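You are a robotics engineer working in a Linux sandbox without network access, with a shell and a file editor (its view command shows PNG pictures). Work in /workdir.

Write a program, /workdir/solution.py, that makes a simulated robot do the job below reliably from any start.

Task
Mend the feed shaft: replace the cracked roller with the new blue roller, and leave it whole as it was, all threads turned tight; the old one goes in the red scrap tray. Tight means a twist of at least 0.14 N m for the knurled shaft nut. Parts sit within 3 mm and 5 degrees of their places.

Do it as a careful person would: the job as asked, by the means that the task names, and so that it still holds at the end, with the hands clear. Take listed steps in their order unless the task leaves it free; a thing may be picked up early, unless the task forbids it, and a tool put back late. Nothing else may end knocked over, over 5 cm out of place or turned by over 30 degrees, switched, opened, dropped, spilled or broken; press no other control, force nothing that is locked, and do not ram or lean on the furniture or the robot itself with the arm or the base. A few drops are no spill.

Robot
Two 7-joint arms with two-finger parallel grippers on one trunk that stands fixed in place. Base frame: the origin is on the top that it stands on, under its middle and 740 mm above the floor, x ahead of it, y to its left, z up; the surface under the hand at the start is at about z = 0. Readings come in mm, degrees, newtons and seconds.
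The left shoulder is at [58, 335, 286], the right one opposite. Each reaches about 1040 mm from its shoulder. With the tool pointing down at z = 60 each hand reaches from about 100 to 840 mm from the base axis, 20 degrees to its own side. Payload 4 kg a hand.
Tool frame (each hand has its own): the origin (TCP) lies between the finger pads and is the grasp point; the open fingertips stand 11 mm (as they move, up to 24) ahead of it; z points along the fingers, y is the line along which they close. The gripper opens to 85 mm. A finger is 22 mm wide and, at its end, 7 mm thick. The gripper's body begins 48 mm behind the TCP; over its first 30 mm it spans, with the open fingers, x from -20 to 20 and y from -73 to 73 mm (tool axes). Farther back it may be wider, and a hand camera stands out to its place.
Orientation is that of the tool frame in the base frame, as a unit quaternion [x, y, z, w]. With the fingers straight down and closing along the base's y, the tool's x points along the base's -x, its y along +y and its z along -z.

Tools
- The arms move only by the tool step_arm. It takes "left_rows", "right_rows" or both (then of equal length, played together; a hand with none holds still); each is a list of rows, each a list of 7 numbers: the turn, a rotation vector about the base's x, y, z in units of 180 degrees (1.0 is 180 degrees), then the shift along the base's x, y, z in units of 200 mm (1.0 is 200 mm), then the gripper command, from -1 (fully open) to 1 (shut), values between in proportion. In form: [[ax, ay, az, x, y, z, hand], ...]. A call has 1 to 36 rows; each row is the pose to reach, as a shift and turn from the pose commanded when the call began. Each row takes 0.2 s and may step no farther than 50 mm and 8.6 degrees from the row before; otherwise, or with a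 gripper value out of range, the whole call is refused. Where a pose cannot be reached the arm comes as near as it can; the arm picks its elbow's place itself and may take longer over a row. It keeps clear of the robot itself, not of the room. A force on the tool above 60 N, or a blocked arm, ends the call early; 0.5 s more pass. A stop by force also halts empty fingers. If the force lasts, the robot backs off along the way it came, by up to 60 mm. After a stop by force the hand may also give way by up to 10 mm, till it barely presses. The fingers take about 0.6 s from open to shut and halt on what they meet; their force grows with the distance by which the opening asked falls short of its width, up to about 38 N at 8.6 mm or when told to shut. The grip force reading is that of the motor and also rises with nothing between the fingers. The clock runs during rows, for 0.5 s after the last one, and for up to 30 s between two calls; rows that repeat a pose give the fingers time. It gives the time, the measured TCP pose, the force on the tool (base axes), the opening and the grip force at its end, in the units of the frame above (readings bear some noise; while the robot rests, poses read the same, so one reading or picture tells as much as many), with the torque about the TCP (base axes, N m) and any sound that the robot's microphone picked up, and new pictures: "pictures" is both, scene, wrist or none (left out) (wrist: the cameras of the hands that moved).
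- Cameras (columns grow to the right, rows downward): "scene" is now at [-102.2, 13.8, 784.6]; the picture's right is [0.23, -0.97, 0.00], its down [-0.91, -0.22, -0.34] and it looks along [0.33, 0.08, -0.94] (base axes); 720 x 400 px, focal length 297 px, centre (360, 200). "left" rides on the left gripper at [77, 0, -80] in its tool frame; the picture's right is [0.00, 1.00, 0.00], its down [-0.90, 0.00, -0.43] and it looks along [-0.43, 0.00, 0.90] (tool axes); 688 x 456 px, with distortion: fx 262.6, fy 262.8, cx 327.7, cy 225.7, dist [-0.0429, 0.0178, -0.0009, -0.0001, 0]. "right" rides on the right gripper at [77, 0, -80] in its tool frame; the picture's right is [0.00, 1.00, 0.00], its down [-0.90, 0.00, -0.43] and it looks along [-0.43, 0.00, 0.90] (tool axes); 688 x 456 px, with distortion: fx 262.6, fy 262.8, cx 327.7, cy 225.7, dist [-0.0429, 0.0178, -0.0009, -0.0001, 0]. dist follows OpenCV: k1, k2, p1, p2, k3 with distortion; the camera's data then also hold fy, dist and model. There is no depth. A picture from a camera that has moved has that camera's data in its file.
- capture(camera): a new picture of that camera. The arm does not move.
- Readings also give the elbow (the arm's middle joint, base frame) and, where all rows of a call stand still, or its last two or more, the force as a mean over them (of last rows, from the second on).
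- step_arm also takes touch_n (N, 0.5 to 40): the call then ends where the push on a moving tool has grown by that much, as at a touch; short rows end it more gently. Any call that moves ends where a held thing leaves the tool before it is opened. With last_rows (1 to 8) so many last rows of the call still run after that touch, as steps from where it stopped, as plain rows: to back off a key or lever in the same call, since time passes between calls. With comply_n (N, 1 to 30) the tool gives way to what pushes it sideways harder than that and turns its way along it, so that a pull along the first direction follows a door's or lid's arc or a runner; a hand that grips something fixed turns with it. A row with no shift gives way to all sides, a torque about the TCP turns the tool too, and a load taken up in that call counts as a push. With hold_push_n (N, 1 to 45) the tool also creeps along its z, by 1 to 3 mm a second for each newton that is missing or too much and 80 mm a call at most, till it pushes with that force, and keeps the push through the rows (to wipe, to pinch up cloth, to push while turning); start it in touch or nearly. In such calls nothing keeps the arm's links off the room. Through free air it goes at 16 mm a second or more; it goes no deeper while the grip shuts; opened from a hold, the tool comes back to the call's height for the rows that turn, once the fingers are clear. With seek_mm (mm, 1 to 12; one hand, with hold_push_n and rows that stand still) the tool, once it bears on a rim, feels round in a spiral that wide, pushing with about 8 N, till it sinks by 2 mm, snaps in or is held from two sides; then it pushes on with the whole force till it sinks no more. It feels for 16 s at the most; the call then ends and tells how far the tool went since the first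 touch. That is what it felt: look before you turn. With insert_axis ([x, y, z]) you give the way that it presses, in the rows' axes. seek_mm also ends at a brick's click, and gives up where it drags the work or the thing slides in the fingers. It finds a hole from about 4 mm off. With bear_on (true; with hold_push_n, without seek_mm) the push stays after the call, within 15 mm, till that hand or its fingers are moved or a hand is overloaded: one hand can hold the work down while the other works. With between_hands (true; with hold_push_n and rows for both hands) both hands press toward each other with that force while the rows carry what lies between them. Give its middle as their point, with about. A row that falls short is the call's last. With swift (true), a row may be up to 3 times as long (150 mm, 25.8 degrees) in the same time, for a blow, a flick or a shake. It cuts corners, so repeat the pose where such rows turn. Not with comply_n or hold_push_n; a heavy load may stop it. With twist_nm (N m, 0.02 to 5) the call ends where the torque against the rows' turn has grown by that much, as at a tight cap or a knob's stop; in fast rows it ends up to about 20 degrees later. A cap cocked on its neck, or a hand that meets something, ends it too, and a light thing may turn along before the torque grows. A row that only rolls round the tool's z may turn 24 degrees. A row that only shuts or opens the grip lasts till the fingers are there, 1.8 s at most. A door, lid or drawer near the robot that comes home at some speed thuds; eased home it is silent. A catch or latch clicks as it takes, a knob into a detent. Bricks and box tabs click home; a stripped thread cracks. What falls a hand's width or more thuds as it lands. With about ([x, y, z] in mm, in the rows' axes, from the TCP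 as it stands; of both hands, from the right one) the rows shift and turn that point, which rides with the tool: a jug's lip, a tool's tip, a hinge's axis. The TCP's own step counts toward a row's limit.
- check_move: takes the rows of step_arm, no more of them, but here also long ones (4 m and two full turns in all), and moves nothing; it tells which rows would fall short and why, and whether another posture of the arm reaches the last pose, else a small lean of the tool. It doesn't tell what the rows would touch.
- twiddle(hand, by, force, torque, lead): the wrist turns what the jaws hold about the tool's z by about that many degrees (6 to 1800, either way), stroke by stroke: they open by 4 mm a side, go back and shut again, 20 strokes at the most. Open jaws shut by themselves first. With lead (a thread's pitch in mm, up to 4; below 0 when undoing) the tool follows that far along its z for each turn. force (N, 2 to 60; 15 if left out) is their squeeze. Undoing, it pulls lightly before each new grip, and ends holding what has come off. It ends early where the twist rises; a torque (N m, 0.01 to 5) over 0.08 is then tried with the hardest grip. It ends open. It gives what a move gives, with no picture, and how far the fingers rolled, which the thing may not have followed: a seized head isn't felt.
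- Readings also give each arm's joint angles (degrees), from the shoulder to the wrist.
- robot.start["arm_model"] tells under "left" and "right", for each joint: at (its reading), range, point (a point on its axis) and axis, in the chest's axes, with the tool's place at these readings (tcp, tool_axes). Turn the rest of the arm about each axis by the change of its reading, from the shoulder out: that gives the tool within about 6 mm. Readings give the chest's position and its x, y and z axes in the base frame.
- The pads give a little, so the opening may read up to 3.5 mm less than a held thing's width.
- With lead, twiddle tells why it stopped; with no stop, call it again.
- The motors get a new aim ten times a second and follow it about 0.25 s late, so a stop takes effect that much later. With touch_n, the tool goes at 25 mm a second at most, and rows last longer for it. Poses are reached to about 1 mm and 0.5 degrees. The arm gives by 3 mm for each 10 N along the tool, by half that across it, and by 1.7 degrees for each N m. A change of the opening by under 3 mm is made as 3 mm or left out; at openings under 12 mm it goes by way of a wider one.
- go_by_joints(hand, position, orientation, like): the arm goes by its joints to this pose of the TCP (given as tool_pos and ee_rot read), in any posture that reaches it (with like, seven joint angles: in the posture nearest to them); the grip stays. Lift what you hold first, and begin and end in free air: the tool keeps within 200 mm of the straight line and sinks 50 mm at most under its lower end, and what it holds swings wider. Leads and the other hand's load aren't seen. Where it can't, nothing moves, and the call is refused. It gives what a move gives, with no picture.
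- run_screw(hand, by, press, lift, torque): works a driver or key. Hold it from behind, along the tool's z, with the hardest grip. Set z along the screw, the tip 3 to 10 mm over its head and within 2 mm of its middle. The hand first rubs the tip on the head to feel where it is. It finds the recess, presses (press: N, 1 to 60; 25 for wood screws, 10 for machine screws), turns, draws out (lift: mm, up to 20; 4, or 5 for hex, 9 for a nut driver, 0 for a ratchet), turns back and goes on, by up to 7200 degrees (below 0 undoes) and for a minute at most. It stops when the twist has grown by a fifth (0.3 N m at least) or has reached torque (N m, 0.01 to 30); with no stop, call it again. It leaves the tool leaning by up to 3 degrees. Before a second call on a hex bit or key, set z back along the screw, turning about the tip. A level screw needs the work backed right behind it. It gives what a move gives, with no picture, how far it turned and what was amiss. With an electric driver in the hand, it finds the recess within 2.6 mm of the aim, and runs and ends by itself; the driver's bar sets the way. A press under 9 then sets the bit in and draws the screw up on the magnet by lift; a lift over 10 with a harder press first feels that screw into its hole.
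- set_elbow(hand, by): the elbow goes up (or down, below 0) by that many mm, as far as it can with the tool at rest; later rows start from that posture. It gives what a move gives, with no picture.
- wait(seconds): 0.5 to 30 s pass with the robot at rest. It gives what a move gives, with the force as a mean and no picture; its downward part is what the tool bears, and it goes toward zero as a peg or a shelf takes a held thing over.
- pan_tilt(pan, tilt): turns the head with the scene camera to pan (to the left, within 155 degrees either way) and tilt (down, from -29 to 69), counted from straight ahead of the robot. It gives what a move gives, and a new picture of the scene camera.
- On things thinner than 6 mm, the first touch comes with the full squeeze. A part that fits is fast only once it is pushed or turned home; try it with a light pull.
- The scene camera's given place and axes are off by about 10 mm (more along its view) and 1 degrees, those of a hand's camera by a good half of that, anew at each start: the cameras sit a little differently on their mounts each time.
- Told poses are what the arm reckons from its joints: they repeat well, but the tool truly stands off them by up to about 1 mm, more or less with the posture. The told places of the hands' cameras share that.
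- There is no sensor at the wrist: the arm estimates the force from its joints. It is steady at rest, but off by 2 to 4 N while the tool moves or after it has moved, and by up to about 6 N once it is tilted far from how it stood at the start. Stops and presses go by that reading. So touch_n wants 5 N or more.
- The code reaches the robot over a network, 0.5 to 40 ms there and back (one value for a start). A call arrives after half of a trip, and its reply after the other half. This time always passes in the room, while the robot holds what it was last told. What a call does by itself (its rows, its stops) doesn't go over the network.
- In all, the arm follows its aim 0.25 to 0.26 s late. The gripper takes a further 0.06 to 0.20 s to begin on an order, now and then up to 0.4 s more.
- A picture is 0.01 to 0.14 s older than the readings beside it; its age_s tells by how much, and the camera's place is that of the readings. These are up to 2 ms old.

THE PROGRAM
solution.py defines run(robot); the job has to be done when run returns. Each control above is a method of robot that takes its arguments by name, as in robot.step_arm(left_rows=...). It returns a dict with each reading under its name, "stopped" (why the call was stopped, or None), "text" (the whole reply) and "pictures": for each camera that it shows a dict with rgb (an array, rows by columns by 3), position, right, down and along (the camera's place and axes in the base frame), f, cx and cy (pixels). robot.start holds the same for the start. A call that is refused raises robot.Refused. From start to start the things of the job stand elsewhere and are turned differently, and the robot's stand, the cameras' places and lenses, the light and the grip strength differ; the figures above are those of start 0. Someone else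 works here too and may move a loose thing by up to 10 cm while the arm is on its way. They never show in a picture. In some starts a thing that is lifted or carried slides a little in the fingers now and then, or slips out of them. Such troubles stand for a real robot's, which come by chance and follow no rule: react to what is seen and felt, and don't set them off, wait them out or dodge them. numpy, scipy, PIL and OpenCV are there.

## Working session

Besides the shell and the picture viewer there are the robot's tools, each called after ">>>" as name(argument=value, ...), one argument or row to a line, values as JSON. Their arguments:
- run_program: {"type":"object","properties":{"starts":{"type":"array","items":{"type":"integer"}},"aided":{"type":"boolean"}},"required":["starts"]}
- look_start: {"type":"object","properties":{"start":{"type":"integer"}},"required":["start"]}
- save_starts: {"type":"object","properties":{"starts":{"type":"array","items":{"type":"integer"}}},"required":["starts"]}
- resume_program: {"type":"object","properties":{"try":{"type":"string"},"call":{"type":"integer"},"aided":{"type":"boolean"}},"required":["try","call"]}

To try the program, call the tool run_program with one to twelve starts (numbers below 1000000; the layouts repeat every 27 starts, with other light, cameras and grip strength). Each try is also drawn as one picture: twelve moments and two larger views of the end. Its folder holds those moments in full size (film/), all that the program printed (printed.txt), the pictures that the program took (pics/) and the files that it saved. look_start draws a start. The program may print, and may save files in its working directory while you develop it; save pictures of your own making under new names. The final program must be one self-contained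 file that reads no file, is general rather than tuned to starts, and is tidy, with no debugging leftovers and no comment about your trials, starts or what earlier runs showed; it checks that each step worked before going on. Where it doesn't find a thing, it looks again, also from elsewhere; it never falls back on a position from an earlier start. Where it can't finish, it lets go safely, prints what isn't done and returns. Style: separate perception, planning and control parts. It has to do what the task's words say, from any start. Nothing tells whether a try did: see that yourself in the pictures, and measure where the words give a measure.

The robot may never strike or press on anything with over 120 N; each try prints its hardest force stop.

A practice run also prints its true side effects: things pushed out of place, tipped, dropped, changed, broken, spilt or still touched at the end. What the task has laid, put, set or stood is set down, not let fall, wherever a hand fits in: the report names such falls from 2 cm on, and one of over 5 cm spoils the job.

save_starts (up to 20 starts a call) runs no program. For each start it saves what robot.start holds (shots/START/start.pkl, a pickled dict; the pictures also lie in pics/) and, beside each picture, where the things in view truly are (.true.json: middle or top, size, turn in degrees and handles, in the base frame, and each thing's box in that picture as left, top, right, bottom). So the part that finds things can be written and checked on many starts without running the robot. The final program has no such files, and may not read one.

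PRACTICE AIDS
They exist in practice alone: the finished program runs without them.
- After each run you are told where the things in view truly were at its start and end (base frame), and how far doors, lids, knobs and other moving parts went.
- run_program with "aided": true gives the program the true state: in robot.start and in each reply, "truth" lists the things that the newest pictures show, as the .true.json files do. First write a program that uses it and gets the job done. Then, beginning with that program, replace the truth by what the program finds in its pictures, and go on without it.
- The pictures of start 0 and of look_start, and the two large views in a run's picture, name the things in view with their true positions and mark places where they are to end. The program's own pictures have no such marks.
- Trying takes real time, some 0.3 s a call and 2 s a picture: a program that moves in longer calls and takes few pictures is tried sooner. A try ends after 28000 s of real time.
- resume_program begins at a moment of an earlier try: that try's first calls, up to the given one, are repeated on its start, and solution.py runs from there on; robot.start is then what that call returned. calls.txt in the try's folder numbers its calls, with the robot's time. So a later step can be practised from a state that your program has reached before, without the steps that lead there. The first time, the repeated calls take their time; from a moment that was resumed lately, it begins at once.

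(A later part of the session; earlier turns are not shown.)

>>> run_program(
  starts=[324,325,326,329,356,383,330,332,340,342,343,344],
)

```text
start 324: the program ran to its end; ended at 968 s after 700 calls; force stops 0; side effects: none; picture: runs/028_start324/film.png
truly, at the start (base frame, mm): drive gear middle [151.0, 127.0, 41.0], turned -86.0 degrees; short spacer middle [151.0, 127.0, 54.0], turned -86.0 degrees; blue roller middle [81.0, 168.0, 12.0], turned -177.0 degrees; blue roller middle [151.0, 127.0, 132.0], turned -86.0 degrees; belt pulley middle [151.0, 127.0, 164.0], turned -86.0 degrees; knurled shaft nut middle [151.0, 127.0, 177.0], turned -86.0 degrees; cracked roller middle [151.0, 127.0, 74.0], turned -86.0 degrees; feed scrap top [212.0, -159.0, 4.0], turned -86.0 degrees; leaflet middle [454.0, 252.0, 133.0], turned -86.0 degrees
truly, at the end (base frame, mm): drive gear middle [151.0, 127.0, 41.0], turned -86.0 degrees; short spacer middle [151.0, 128.0, 54.0], turned -86.0 degrees; blue roller middle [151.0, 127.0, 74.0], turned 163.0 degrees; long spacer middle [152.0, 127.0, 103.0], turned 155.0 degrees; blue roller middle [151.0, 127.0, 132.0], turned -88.0 degrees; brass bush middle [285.0, 243.0, 8.0], turned 110.0 degrees; belt pulley middle [208.0, 258.0, 6.0], turned -136.0 degrees; knurled shaft nut middle [244.0, 185.0, 6.0], turned -15.0 degrees; cracked roller middle [214.0, -161.0, 16.0], turned -86.0 degrees; feed scrap top [212.0, -159.0, 4.0], turned -86.0 degrees; leaflet middle [454.0, 252.0, 133.0], turned -86.0 degrees
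Trying again: the brass bush has slipped from the fingers.
Trying again: the brass bush has missed the shaft.
Trying again: the brass bush has slid in the fingers.
Trying again: the brass bush has slid in the fingers.
Trying again: the brass bush has slid in the fingers.
Trying again: the brass bush has missed the shaft.
Trying again: the brass bush has slid in the fingers.
Trying again: the brass bush has missed the shaft.
Trying again: the brass bush has missed the shaft.
Trying again: the brass bush has missed the shaft.
Trying again: the brass bush has missed the shaft.
Trying again: the brass bush has slid in the fingers.
Trying again: the brass bush has missed the shaft.
Not finished: the brass bush could not be brought to the shaft.
Left to do: brass bush to the shaft, belt pulley to the shaft, shaft nut to the shaft.

start 325: the program ran to its end; ended at 598 s after 383 calls; force stops 0; side effects: none; picture: runs/028_start325/film.png
truly, at the start (base frame, mm): drive gear middle [170.0, 186.0, 41.0], turned -95.0 degrees; blue roller middle [261.0, 76.0, 12.0], turned -146.0 degrees; long spacer middle [170.0, 186.0, 103.0], turned -95.0 degrees; blue roller middle [170.0, 186.0, 132.0], turned -95.0 degrees; belt pulley middle [170.0, 186.0, 164.0], turned -95.0 degrees; knurled shaft nut middle [170.0, 186.0, 177.0], turned -95.0 degrees; cracked roller middle [170.0, 186.0, 74.0], turned -95.0 degrees; feed scrap top [186.0, -106.0, 4.0], turned -95.0 degrees; leaflet middle [445.0, 72.0, 133.0], turned -81.0 degrees
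truly, at the end (base frame, mm): drive gear middle [170.0, 186.0, 41.0], turned -95.0 degrees; blue roller middle [171.0, 186.0, 74.0], turned -135.0 degrees; blue roller middle [171.0, 186.0, 132.0], turned -95.0 degrees; belt pulley middle [170.0, 186.0, 164.0], turned 155.0 degrees; knurled shaft nut middle [170.0, 186.0, 177.0], turned 2.0 degrees; cracked roller middle [187.0, -106.0, 16.0], turned -95.0 degrees; feed scrap top [186.0, -106.0, 4.0], turned -95.0 degrees; leaflet middle [445.0, 72.0, 133.0], turned -81.0 degrees; red scrap tray middle [186.0, -106.0, 15.0], turned -95.0 degrees
Trying again: the brass bush has slipped from the fingers.
Done: the new roller is on the shaft, the nut is tight, and the cracked roller is in the tray.

start 326: the program ran to its end; ended at 573 s after 370 calls; force stops 0; side effects: none; picture: runs/028_start326/film.png
truly, at the start (base frame, mm): drive gear middle [181.0, 114.0, 41.0], turned -95.0 degrees; blue roller middle [81.0, 73.0, 12.0], turned 90.0 degrees; long spacer middle [181.0, 114.0, 103.0], turned -95.0 degrees; blue roller middle [181.0, 114.0, 132.0], turned -95.0 degrees; belt pulley middle [181.0, 114.0, 164.0], turned -95.0 degrees; knurled shaft nut middle [181.0, 114.0, 177.0], turned -95.0 degrees; cracked roller middle [181.0, 114.0, 74.0], turned -95.0 degrees; feed scrap top [183.0, -53.0, 4.0], turned 117.0 degrees; leaflet middle [489.0, 90.0, 133.0], turned -103.0 degrees
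truly, at the end (base frame, mm): drive gear middle [181.0, 114.0, 41.0], turned -95.0 degrees; blue roller middle [181.0, 114.0, 74.0], turned 40.0 degrees; blue roller middle [181.0, 114.0, 132.0], turned -95.0 degrees; belt pulley middle [181.0, 114.0, 164.0], turned -66.0 degrees; knurled shaft nut middle [181.0, 114.0, 177.0], turned -14.0 degrees; cracked roller middle [184.0, -56.0, 16.0], turned -75.0 degrees; feed scrap top [183.0, -53.0, 4.0], turned 117.0 degrees; red scrap tray middle [183.0, -53.0, 15.0], turned 117.0 degrees; leaflet middle [489.0, 90.0, 133.0], turned -103.0 degrees
Done: the new roller is on the shaft, the nut is tight, and the cracked roller is in the tray.

start 329: the program ran to its end; ended at 573 s after 367 calls; force stops 0; side effects: none; picture: runs/028_start329/film.png
truly, at the start (base frame, mm): drive gear middle [141.0, 55.0, 41.0], turned -94.0 degrees; blue roller middle [200.0, 20.0, 12.0], turned -103.0 degrees; long spacer middle [141.0, 55.0, 103.0], turned -94.0 degrees; blue roller middle [141.0, 55.0, 132.0], turned -94.0 degrees; belt pulley middle [141.0, 55.0, 164.0], turned -94.0 degrees; knurled shaft nut middle [141.0, 55.0, 177.0], turned -94.0 degrees; cracked roller middle [141.0, 55.0, 74.0], turned -94.0 degrees; feed scrap top [141.0, -94.0, 4.0], turned 82.0 degrees; leaflet middle [436.0, 15.0, 133.0], turned -89.0 degrees
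truly, at the end (base frame, mm): drive gear middle [141.0, 55.0, 41.0], turned -94.0 degrees; blue roller middle [141.0, 55.0, 74.0], turned -103.0 degrees; long spacer middle [141.0, 55.0, 103.0], turned -94.0 degrees; blue roller middle [141.0, 55.0, 132.0], turned -104.0 degrees; belt pulley middle [141.0, 55.0, 164.0], turned -94.0 degrees; knurled shaft nut middle [141.0, 55.0, 177.0], turned -13.0 degrees; cracked roller middle [145.0, -93.0, 16.0], turned -92.0 degrees; feed scrap top [141.0, -94.0, 4.0], turned 82.0 degrees; red scrap tray middle [141.0, -94.0, 15.0], turned 82.0 degrees; leaflet middle [436.0, 15.0, 133.0], turned -89.0 degrees
Trying again: the brass bush has slipped from the fingers.
Done: the new roller is on the shaft, the nut is tight, and the cracked roller is in the tray.

start 356: the program ran to its end; ended at 611 s after 404 calls; force stops 0; side effects: none; picture: runs/028_start356/film.png
truly, at the start (base frame, mm): drive gear middle [141.0, 55.0, 41.0], turned -94.0 degrees; blue roller middle [200.0, 20.0, 12.0], turned -103.0 degrees; blue roller middle [141.0, 55.0, 132.0], turned -94.0 degrees; belt pulley middle [141.0, 55.0, 164.0], turned -94.0 degrees; knurled shaft nut middle [141.0, 55.0, 177.0], turned -94.0 degrees; cracked roller middle [141.0, 55.0, 74.0], turned -94.0 degrees; feed scrap top [141.0, -94.0, 4.0], turned 82.0 degrees; leaflet middle [436.0, 15.0, 133.0], turned -89.0 degrees; red scrap tray middle [141.0, -94.0, 15.0], turned 82.0 degrees
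truly, at the end (base frame, mm): drive gear middle [142.0, 55.0, 41.0], turned -94.0 degrees; blue roller middle [141.0, 55.0, 74.0], turned -103.0 degrees; blue roller middle [141.0, 55.0, 132.0], turned -97.0 degrees; belt pulley middle [141.0, 55.0, 164.0], turned -95.0 degrees; knurled shaft nut middle [141.0, 55.0, 177.0], turned -14.0 degrees; cracked roller middle [140.0, -93.0, 16.0], turned -95.0 degrees; feed scrap top [141.0, -94.0, 4.0], turned 82.0 degrees; red scrap tray middle [141.0, -94.0, 15.0], turned 82.0 degrees; leaflet middle [436.0, 15.0, 133.0], turned -89.0 degrees
Trying again: the upper roller is not where it was.
Done: the new roller is on the shaft, the nut is tight, and the cracked roller is in the tray.

start 383: the program ran to its end; ended at 603 s after 365 calls; force stops 0; side effects: none; picture: runs/028_start383/film.png
truly, at the start (base frame, mm): drive gear middle [141.0, 55.0, 41.0], turned -94.0 degrees; blue roller middle [200.0, 20.0, 12.0], turned -103.0 degrees; long spacer middle [141.0, 55.0, 103.0], turned -94.0 degrees; blue roller middle [141.0, 55.0, 132.0], turned -94.0 degrees; belt pulley middle [141.0, 55.0, 164.0], turned -94.0 degrees; knurled shaft nut middle [141.0, 55.0, 177.0], turned -94.0 degrees; cracked roller middle [141.0, 55.0, 74.0], turned -94.0 degrees; feed scrap top [141.0, -94.0, 4.0], turned 82.0 degrees; leaflet middle [436.0, 15.0, 133.0], turned -89.0 degrees
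truly, at the end (base frame, mm): drive gear middle [141.0, 55.0, 41.0], turned -94.0 degrees; blue roller middle [141.0, 55.0, 74.0], turned -113.0 degrees; long spacer middle [142.0, 55.0, 103.0], turned -94.0 degrees; blue roller middle [142.0, 55.0, 132.0], turned -125.0 degrees; belt pulley middle [142.0, 55.0, 164.0], turned -95.0 degrees; knurled shaft nut middle [141.0, 55.0, 177.0], turned -25.0 degrees; cracked roller middle [139.0, -94.0, 16.0], turned -89.0 degrees; feed scrap top [141.0, -94.0, 4.0], turned 82.0 degrees; red scrap tray middle [141.0, -94.0, 15.0], turned 82.0 degrees; leaflet middle [436.0, 15.0, 133.0], turned -89.0 degrees
Done: the new roller is on the shaft, the nut is tight, and the cracked roller is in the tray.

start 330: the program ran to its end; ended at 588 s after 380 calls; force stops 0; side effects: none; picture: runs/028_start330/film.png
truly, at the start (base frame, mm): drive gear middle [118.0, 84.0, 41.0], turned -86.0 degrees; blue roller middle [172.0, -26.0, 12.0], turned 27.0 degrees; blue roller middle [118.0, 84.0, 132.0], turned -86.0 degrees; belt pulley middle [118.0, 84.0, 164.0], turned -86.0 degrees; knurled shaft nut middle [118.0, 84.0, 177.0], turned -86.0 degrees; cracked roller middle [118.0, 84.0, 74.0], turned -86.0 degrees; feed scrap top [178.0, -202.0, 4.0], turned -86.0 degrees; leaflet middle [427.0, 78.0, 133.0], turned -93.0 degrees; red scrap tray middle [178.0, -202.0, 15.0], turned -86.0 degrees
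truly, at the end (base frame, mm): drive gear middle [118.0, 84.0, 41.0], turned -86.0 degrees; blue roller middle [118.0, 85.0, 74.0], turned 27.0 degrees; blue roller middle [118.0, 85.0, 132.0], turned -86.0 degrees; belt pulley middle [118.0, 85.0, 164.0], turned -86.0 degrees; knurled shaft nut middle [118.0, 84.0, 177.0], turned -6.0 degrees; cracked roller middle [180.0, -200.0, 16.0], turned -86.0 degrees; feed scrap top [178.0, -202.0, 4.0], turned -86.0 degrees; leaflet middle [427.0, 78.0, 133.0], turned -93.0 degrees; red scrap tray middle [178.0, -202.0, 15.0], turned -86.0 degrees
Done: the new roller is on the shaft, the nut is tight, and the cracked roller is in the tray.

start 332: the program ran to its end; ended at 578 s after 373 calls; force stops 0; side effects: none; picture: runs/028_start332/film.png
truly, at the start (base frame, mm): drive gear middle [68.0, 152.0, 41.0], turned -92.0 degrees; blue roller middle [105.0, -15.0, 12.0], turned 24.0 degrees; blue roller middle [68.0, 152.0, 132.0], turned -92.0 degrees; belt pulley middle [68.0, 152.0, 164.0], turned -92.0 degrees; knurled shaft nut middle [68.0, 152.0, 177.0], turned -92.0 degrees; cracked roller middle [68.0, 152.0, 74.0], turned -92.0 degrees; feed scrap top [100.0, -139.0, 4.0], turned -92.0 degrees; leaflet middle [359.0, 31.0, 133.0], turned -110.0 degrees
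truly, at the end (base frame, mm): drive gear middle [68.0, 152.0, 41.0], turned -92.0 degrees; blue roller middle [68.0, 152.0, 74.0], turned 25.0 degrees; blue roller middle [68.0, 152.0, 132.0], turned -92.0 degrees; belt pulley middle [68.0, 152.0, 164.0], turned -64.0 degrees; knurled shaft nut middle [68.0, 152.0, 177.0], turned -8.0 degrees; cracked roller middle [102.0, -139.0, 16.0], turned 53.0 degrees; feed scrap top [100.0, -139.0, 4.0], turned -92.0 degrees; leaflet middle [359.0, 31.0, 133.0], turned -110.0 degrees; red scrap tray middle [100.0, -139.0, 15.0], turned -92.0 degrees
Trying again: the belt pulley has slipped from the fingers.
Done: the new roller is on the shaft, the nut is tight, and the cracked roller is in the tray.

start 340: the program ran to its end; ended at 593 s after 389 calls; force stops 0; side effects: none; picture: runs/028_start340/film.png
truly, at the start (base frame, mm): drive gear middle [77.0, 162.0, 41.0], turned -85.0 degrees; blue roller middle [81.0, 42.0, 12.0], turned -105.0 degrees; blue roller middle [77.0, 162.0, 132.0], turned -85.0 degrees; belt pulley middle [77.0, 162.0, 164.0], turned -85.0 degrees; knurled shaft nut middle [77.0, 162.0, 177.0], turned -85.0 degrees; cracked roller middle [77.0, 162.0, 74.0], turned -85.0 degrees; feed scrap top [142.0, -123.0, 4.0], turned -85.0 degrees; leaflet middle [256.0, 315.0, 133.0], turned -81.0 degrees; red scrap tray middle [142.0, -123.0, 15.0], turned -85.0 degrees
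truly, at the end (base frame, mm): drive gear middle [77.0, 162.0, 41.0], turned -85.0 degrees; blue roller middle [77.0, 162.0, 74.0], turned -164.0 degrees; blue roller middle [78.0, 162.0, 132.0], turned -85.0 degrees; belt pulley middle [77.0, 162.0, 164.0], turned -85.0 degrees; knurled shaft nut middle [77.0, 162.0, 177.0], turned -46.0 degrees; cracked roller middle [143.0, -118.0, 16.0], turned -65.0 degrees; feed scrap top [142.0, -123.0, 4.0], turned -85.0 degrees; leaflet middle [256.0, 315.0, 133.0], turned -81.0 degrees; red scrap tray middle [142.0, -123.0, 15.0], turned -85.0 degrees
Done: the new roller is on the shaft, the nut is tight, and the cracked roller is in the tray.

start 342: the program ran to its end; ended at 641 s after 454 calls; force stops 0; side effects: none; picture: runs/028_start342/film.png
truly, at the start (base frame, mm): drive gear middle [173.0, -267.0, 41.0], turned -46.0 degrees; short spacer middle [173.0, -267.0, 54.0], turned -46.0 degrees; blue roller middle [211.0, -526.0, 12.0], turned 150.0 degrees; long spacer middle [173.0, -267.0, 103.0], turned -46.0 degrees; blue roller middle [173.0, -267.0, 132.0], turned -46.0 degrees; brass bush middle [173.0, -267.0, 151.0], turned -46.0 degrees; belt pulley middle [173.0, -267.0, 164.0], turned -46.0 degrees; knurled shaft nut middle [173.0, -267.0, 177.0], turned -46.0 degrees; cracked roller middle [173.0, -267.0, 74.0], turned -46.0 degrees; feed scrap top [286.0, -350.0, 4.0], turned -48.0 degrees; leaflet middle [359.0, -18.0, 133.0], turned -31.0 degrees; red scrap tray middle [286.0, -350.0, 15.0], turned -48.0 degrees
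truly, at the end (base frame, mm): drive gear middle [173.0, -267.0, 41.0], turned -46.0 degrees; short spacer middle [173.0, -267.0, 54.0], turned -46.0 degrees; blue roller middle [173.0, -267.0, 74.0], turned 124.0 degrees; long spacer middle [174.0, -267.0, 103.0], turned -66.0 degrees; blue roller middle [173.0, -267.0, 132.0], turned -45.0 degrees; belt pulley middle [173.0, -267.0, 164.0], turned -46.0 degrees; knurled shaft nut middle [173.0, -267.0, 177.0], turned -45.0 degrees; cracked roller middle [287.0, -352.0, 16.0], turned -36.0 degrees; feed scrap top [286.0, -350.0, 4.0], turned -48.0 degrees; red scrap tray middle [286.0, -350.0, 15.0], turned -48.0 degrees; leaflet middle [359.0, -18.0, 133.0], turned -31.0 degrees
Trying again: the brass bush has slipped from the fingers.
Trying again: the new roller is not where it was.
Trying again: the jaws shut at 0 mm, which is not the new roller.
Done: the new roller is on the shaft, the nut is tight, and the cracked roller is in the tray.

start 343: the program ran to its end; ended at 591 s after 382 calls; force stops 0; side effects: none; picture: runs/028_start343/film.png
truly, at the start (base frame, mm): drive gear middle [116.0, -133.0, 41.0], turned -48.0 degrees; blue roller middle [151.0, -244.0, 12.0], turned -21.0 degrees; blue roller middle [116.0, -133.0, 132.0], turned -48.0 degrees; belt pulley middle [116.0, -133.0, 164.0], turned -48.0 degrees; knurled shaft nut middle [116.0, -133.0, 177.0], turned -48.0 degrees; cracked roller middle [116.0, -133.0, 74.0], turned -48.0 degrees; feed scrap top [247.0, -374.0, 4.0], turned -63.0 degrees; leaflet middle [353.0, -50.0, 133.0], turned -55.0 degrees; red scrap tray middle [247.0, -374.0, 15.0], turned -63.0 degrees
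truly, at the end (base frame, mm): drive gear middle [116.0, -133.0, 41.0], turned -48.0 degrees; blue roller middle [116.0, -133.0, 74.0], turned -21.0 degrees; long spacer middle [116.0, -133.0, 103.0], turned -97.0 degrees; blue roller middle [116.0, -133.0, 132.0], turned -38.0 degrees; belt pulley middle [116.0, -133.0, 164.0], turned -47.0 degrees; knurled shaft nut middle [116.0, -133.0, 177.0], turned 73.0 degrees; cracked roller middle [246.0, -371.0, 16.0], turned -29.0 degrees; feed scrap top [247.0, -374.0, 4.0], turned -63.0 degrees; leaflet middle [353.0, -50.0, 133.0], turned -55.0 degrees; red scrap tray middle [247.0, -374.0, 15.0], turned -63.0 degrees
Trying again: the brass bush is not where it was.
Done: the new roller is on the shaft, the nut is tight, and the cracked roller is in the tray.

start 344: the program ran to its end; ended at 669 s after 433 calls; force stops 0; side effects: none; picture: runs/028_start344/film.png
truly, at the start (base frame, mm): drive gear middle [155.0, -9.0, 41.0], turned -92.0 degrees; blue roller middle [146.0, 98.0, 12.0], turned -141.0 degrees; long spacer middle [155.0, -9.0, 103.0], turned -92.0 degrees; blue roller middle [155.0, -9.0, 132.0], turned -92.0 degrees; belt pulley middle [155.0, -9.0, 164.0], turned -92.0 degrees; knurled shaft nut middle [155.0, -9.0, 177.0], turned -92.0 degrees; cracked roller middle [155.0, -9.0, 74.0], turned -92.0 degrees; feed scrap top [187.0, -141.0, 4.0], turned -118.0 degrees; leaflet middle [451.0, 61.0, 133.0], turned -86.0 degrees; red scrap tray middle [187.0, -141.0, 15.0], turned -118.0 degrees
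truly, at the end (base frame, mm): drive gear middle [154.0, -9.0, 41.0], turned -94.0 degrees; blue roller middle [155.0, -9.0, 74.0], turned -59.0 degrees; long spacer middle [155.0, -9.0, 103.0], turned -131.0 degrees; blue roller middle [155.0, -9.0, 132.0], turned -93.0 degrees; belt pulley middle [155.0, -9.0, 164.0], turned -95.0 degrees; knurled shaft nut middle [155.0, -9.0, 177.0], turned -46.0 degrees; cracked roller middle [183.0, -141.0, 16.0], turned -93.0 degrees; feed scrap top [187.0, -141.0, 4.0], turned -118.0 degrees; red scrap tray middle [187.0, -141.0, 15.0], turned -118.0 degrees; leaflet middle [451.0, 61.0, 133.0], turned -86.0 degrees
Trying again: the new roller has slipped from the fingers.
Done: the new roller is on the shaft, the nut is tight, and the cracked roller is in the tray.
```

```bash
cd /workdir; ls runs/028_start324/pics/*.png | xargs -n1 basename | tr '\n' ' '; cat dev/mont.py; cat dev/util.py
```

```text
000_left.png 000_right.png 000_scene.png 001_scene.png 002_scene.png 003_scene.png 008_right.png 012_right.png 015_right.png 018_right.png 024_right.png 027_right.png 092_right.png 100_right.png 114_right.png 122_right.png 137_right.png 145_right.png 159_right.png 167_right.png 183_right.png 190_right.png 205_right.png 207_right.png 213_right.png 220_right.png 223_right.png 225_right.png 230_right.png 238_right.png 246_right.png 248_right.png 250_right.png 255_right.png 269_right.png 271_right.png 274_right.png 280_right.png 294_right.png 297_right.png 299_right.png 305_right.png 320_right.png 323_right.png 325_right.png 332_right.png 335_right.png 338_right.png 343_right.png 346_right.png 349_right.png 354_right.png 372_right.png 379_right.png 385_right.png 389_right.png 391_right.png 396_right.png 401_right.png 408_right.png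 414_right.png 418_right.png 421_right.png 426_right.png 431_right.png 438_right.png 444_right.png 447_right.png 451_right.png 456_right.png 461_right.png 468_right.png 474_right.png 477_right.png 480_right.png 486_right.png 496_right.png 503_right.png 510_right.png 513_right.png 516_right.png 521_right.png 526_right.png 533_right.png 539_right.png 541_right.png 545_right.png 550_right.png 560_right.png 568_right.png 574_right.png 577_right.png 580_right.png 585_right.png 596_right.png 603_right.png 609_right.png 611_right.png 614_right.png 619_right.png 644_right.png 651_right.png 657_right.png 660_right.png 663_right.png 668_right.png 679_right.png 686_right.png 692_right.png 695_right.png 698_right.png 703_right.png 708_right.png 715_right.png 721_right.png 725_right.png 728_right.png 733_right.png 748_right.png 755_right.png import sys,cv2,numpy as np
out=sys.argv[1]; cols=int(sys.argv[2]); sc=float(sys.argv[3]); fs=sys.argv[4:]
ims=[]
for f in fs:
    crop=None
    if ':' in f: f,c=f.split(':'); crop=list(map(int,c.split(',')))
    im=cv2.imread(f)
    if crop: im=im[crop[1]:crop[3],crop[0]:crop[2]]
    im=cv2.resize(im,None,fx=sc,fy=sc,interpolation=cv2.INTER_CUBIC if sc>1 else cv2.INTER_AREA)
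    cv2.putText(im,f.split('/')[-1][:-4],(3,14),0,0.45,(0,255,255),1)
    ims.append(im)
h=max(i.shape[0] for i in ims); w=max(i.shape[1] for i in ims)
ims=[cv2.copyMakeBorder(i,0,h-i.shape[0],0,w-i.shape[1],0) for i in ims]
while len(ims)%cols: ims.append(np.zeros_like(ims[0]))
cv2.imwrite(out,np.vstack([np.hstack(ims[i:i+cols]) for i in range(0,len(ims),cols)]))
import json,cv2,numpy as np,pickle
def load(f):
    d=json.load(open(f[:-4]+'.json')); d={k:(np.array(v,float) if isinstance(v,list) else v) for k,v in d.items()}
    d['rgb']=cv2.imread(f)[:,:,::-1].copy(); return d
def proj(c,P):
    P=np.asarray(P,float)-c['position']; z=P@c['along']; x=P@c['right']/z; y=P@c['down']/z
    if 'dist' in c:
        k1,k2,p1,p2,k3=c['dist']; r=x*x+y*y; g=1+k1*r+k2*r*r
        x,y=x*g+2*p1*x*y+p2*(r+2*x*x), y*g+p1*(r+2*y*y)+2*p2*x*y
    return np.stack([c['f']*x+c['cx'],c.get('fy',c['f'])*y+c['cy']],-1)
def ray(c,u,v):
    K=np.array([[c['f'],0,c['cx']],[0,c.get('fy',c['f']),c['cy']],[0,0,1]])
    x,y=cv2.undistortPoints(np.array([[[u,v]]],float),K,np.array(c.get('dist',np.zeros(5))))[0,0]
    d=c['along']+x*c['right']+y*c['down']; return d/np.linalg.norm(d)
def onz(c,u,v,z=0):
    d=ray(c,u,v); return c['position']+d*(z-c['position'][2])/d[2]
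def tri(obs):
    A=np.zeros((3,3));b=np.zeros(3)
    for c,u,v in obs:
        d=ray(c,u,v);M=np.eye(3)-np.outer(d,d);A+=M;b+=M@c['position']
    return np.linalg.solve(A,b)
def ortho(c,x0=-300,x1=800,y0=-900,y1=900,res=3,z=0):
    X,Y=np.meshgrid(np.arange(x1,x0,-res),np.arange(y1,y0,-res),indexing='ij')
    uv=proj(c,np.stack([X,Y,np.full_like(X,z)],-1)).astype(np.float32)
    return cv2.remap(c['rgb'],uv[...,0],uv[...,1],cv2.INTER_LINEAR)
import glob,os
def runlog(run):
    L=[json.loads(l) for l in open(run+'/log.jsonl')]
    files={c:sorted(f for f in glob.glob(f'{run}/pics/*_{c}.png') if not os.path.basename(f).startswith('000_')) for c in ('left','right','scene')}
    for c in files: files[c].sort(key=lambda f:int(os.path.basename(f).split('_')[0]))
    for e in L: e['files']={c:files[c].pop(0) for c in e['pics'] if files[c]}
    return {e['n']:e for e in L}
```

```bash
cd /workdir; python3 dev/mont.py pics/m.png 6 1.6 $(for n in 320 323 325 332 335 338 343 346 349 354 372 379 385 389 391 396 401 408; do echo runs/028_start324/pics/${n}_right.png:235,150,425,340; done)
```

```text
(no output)
```

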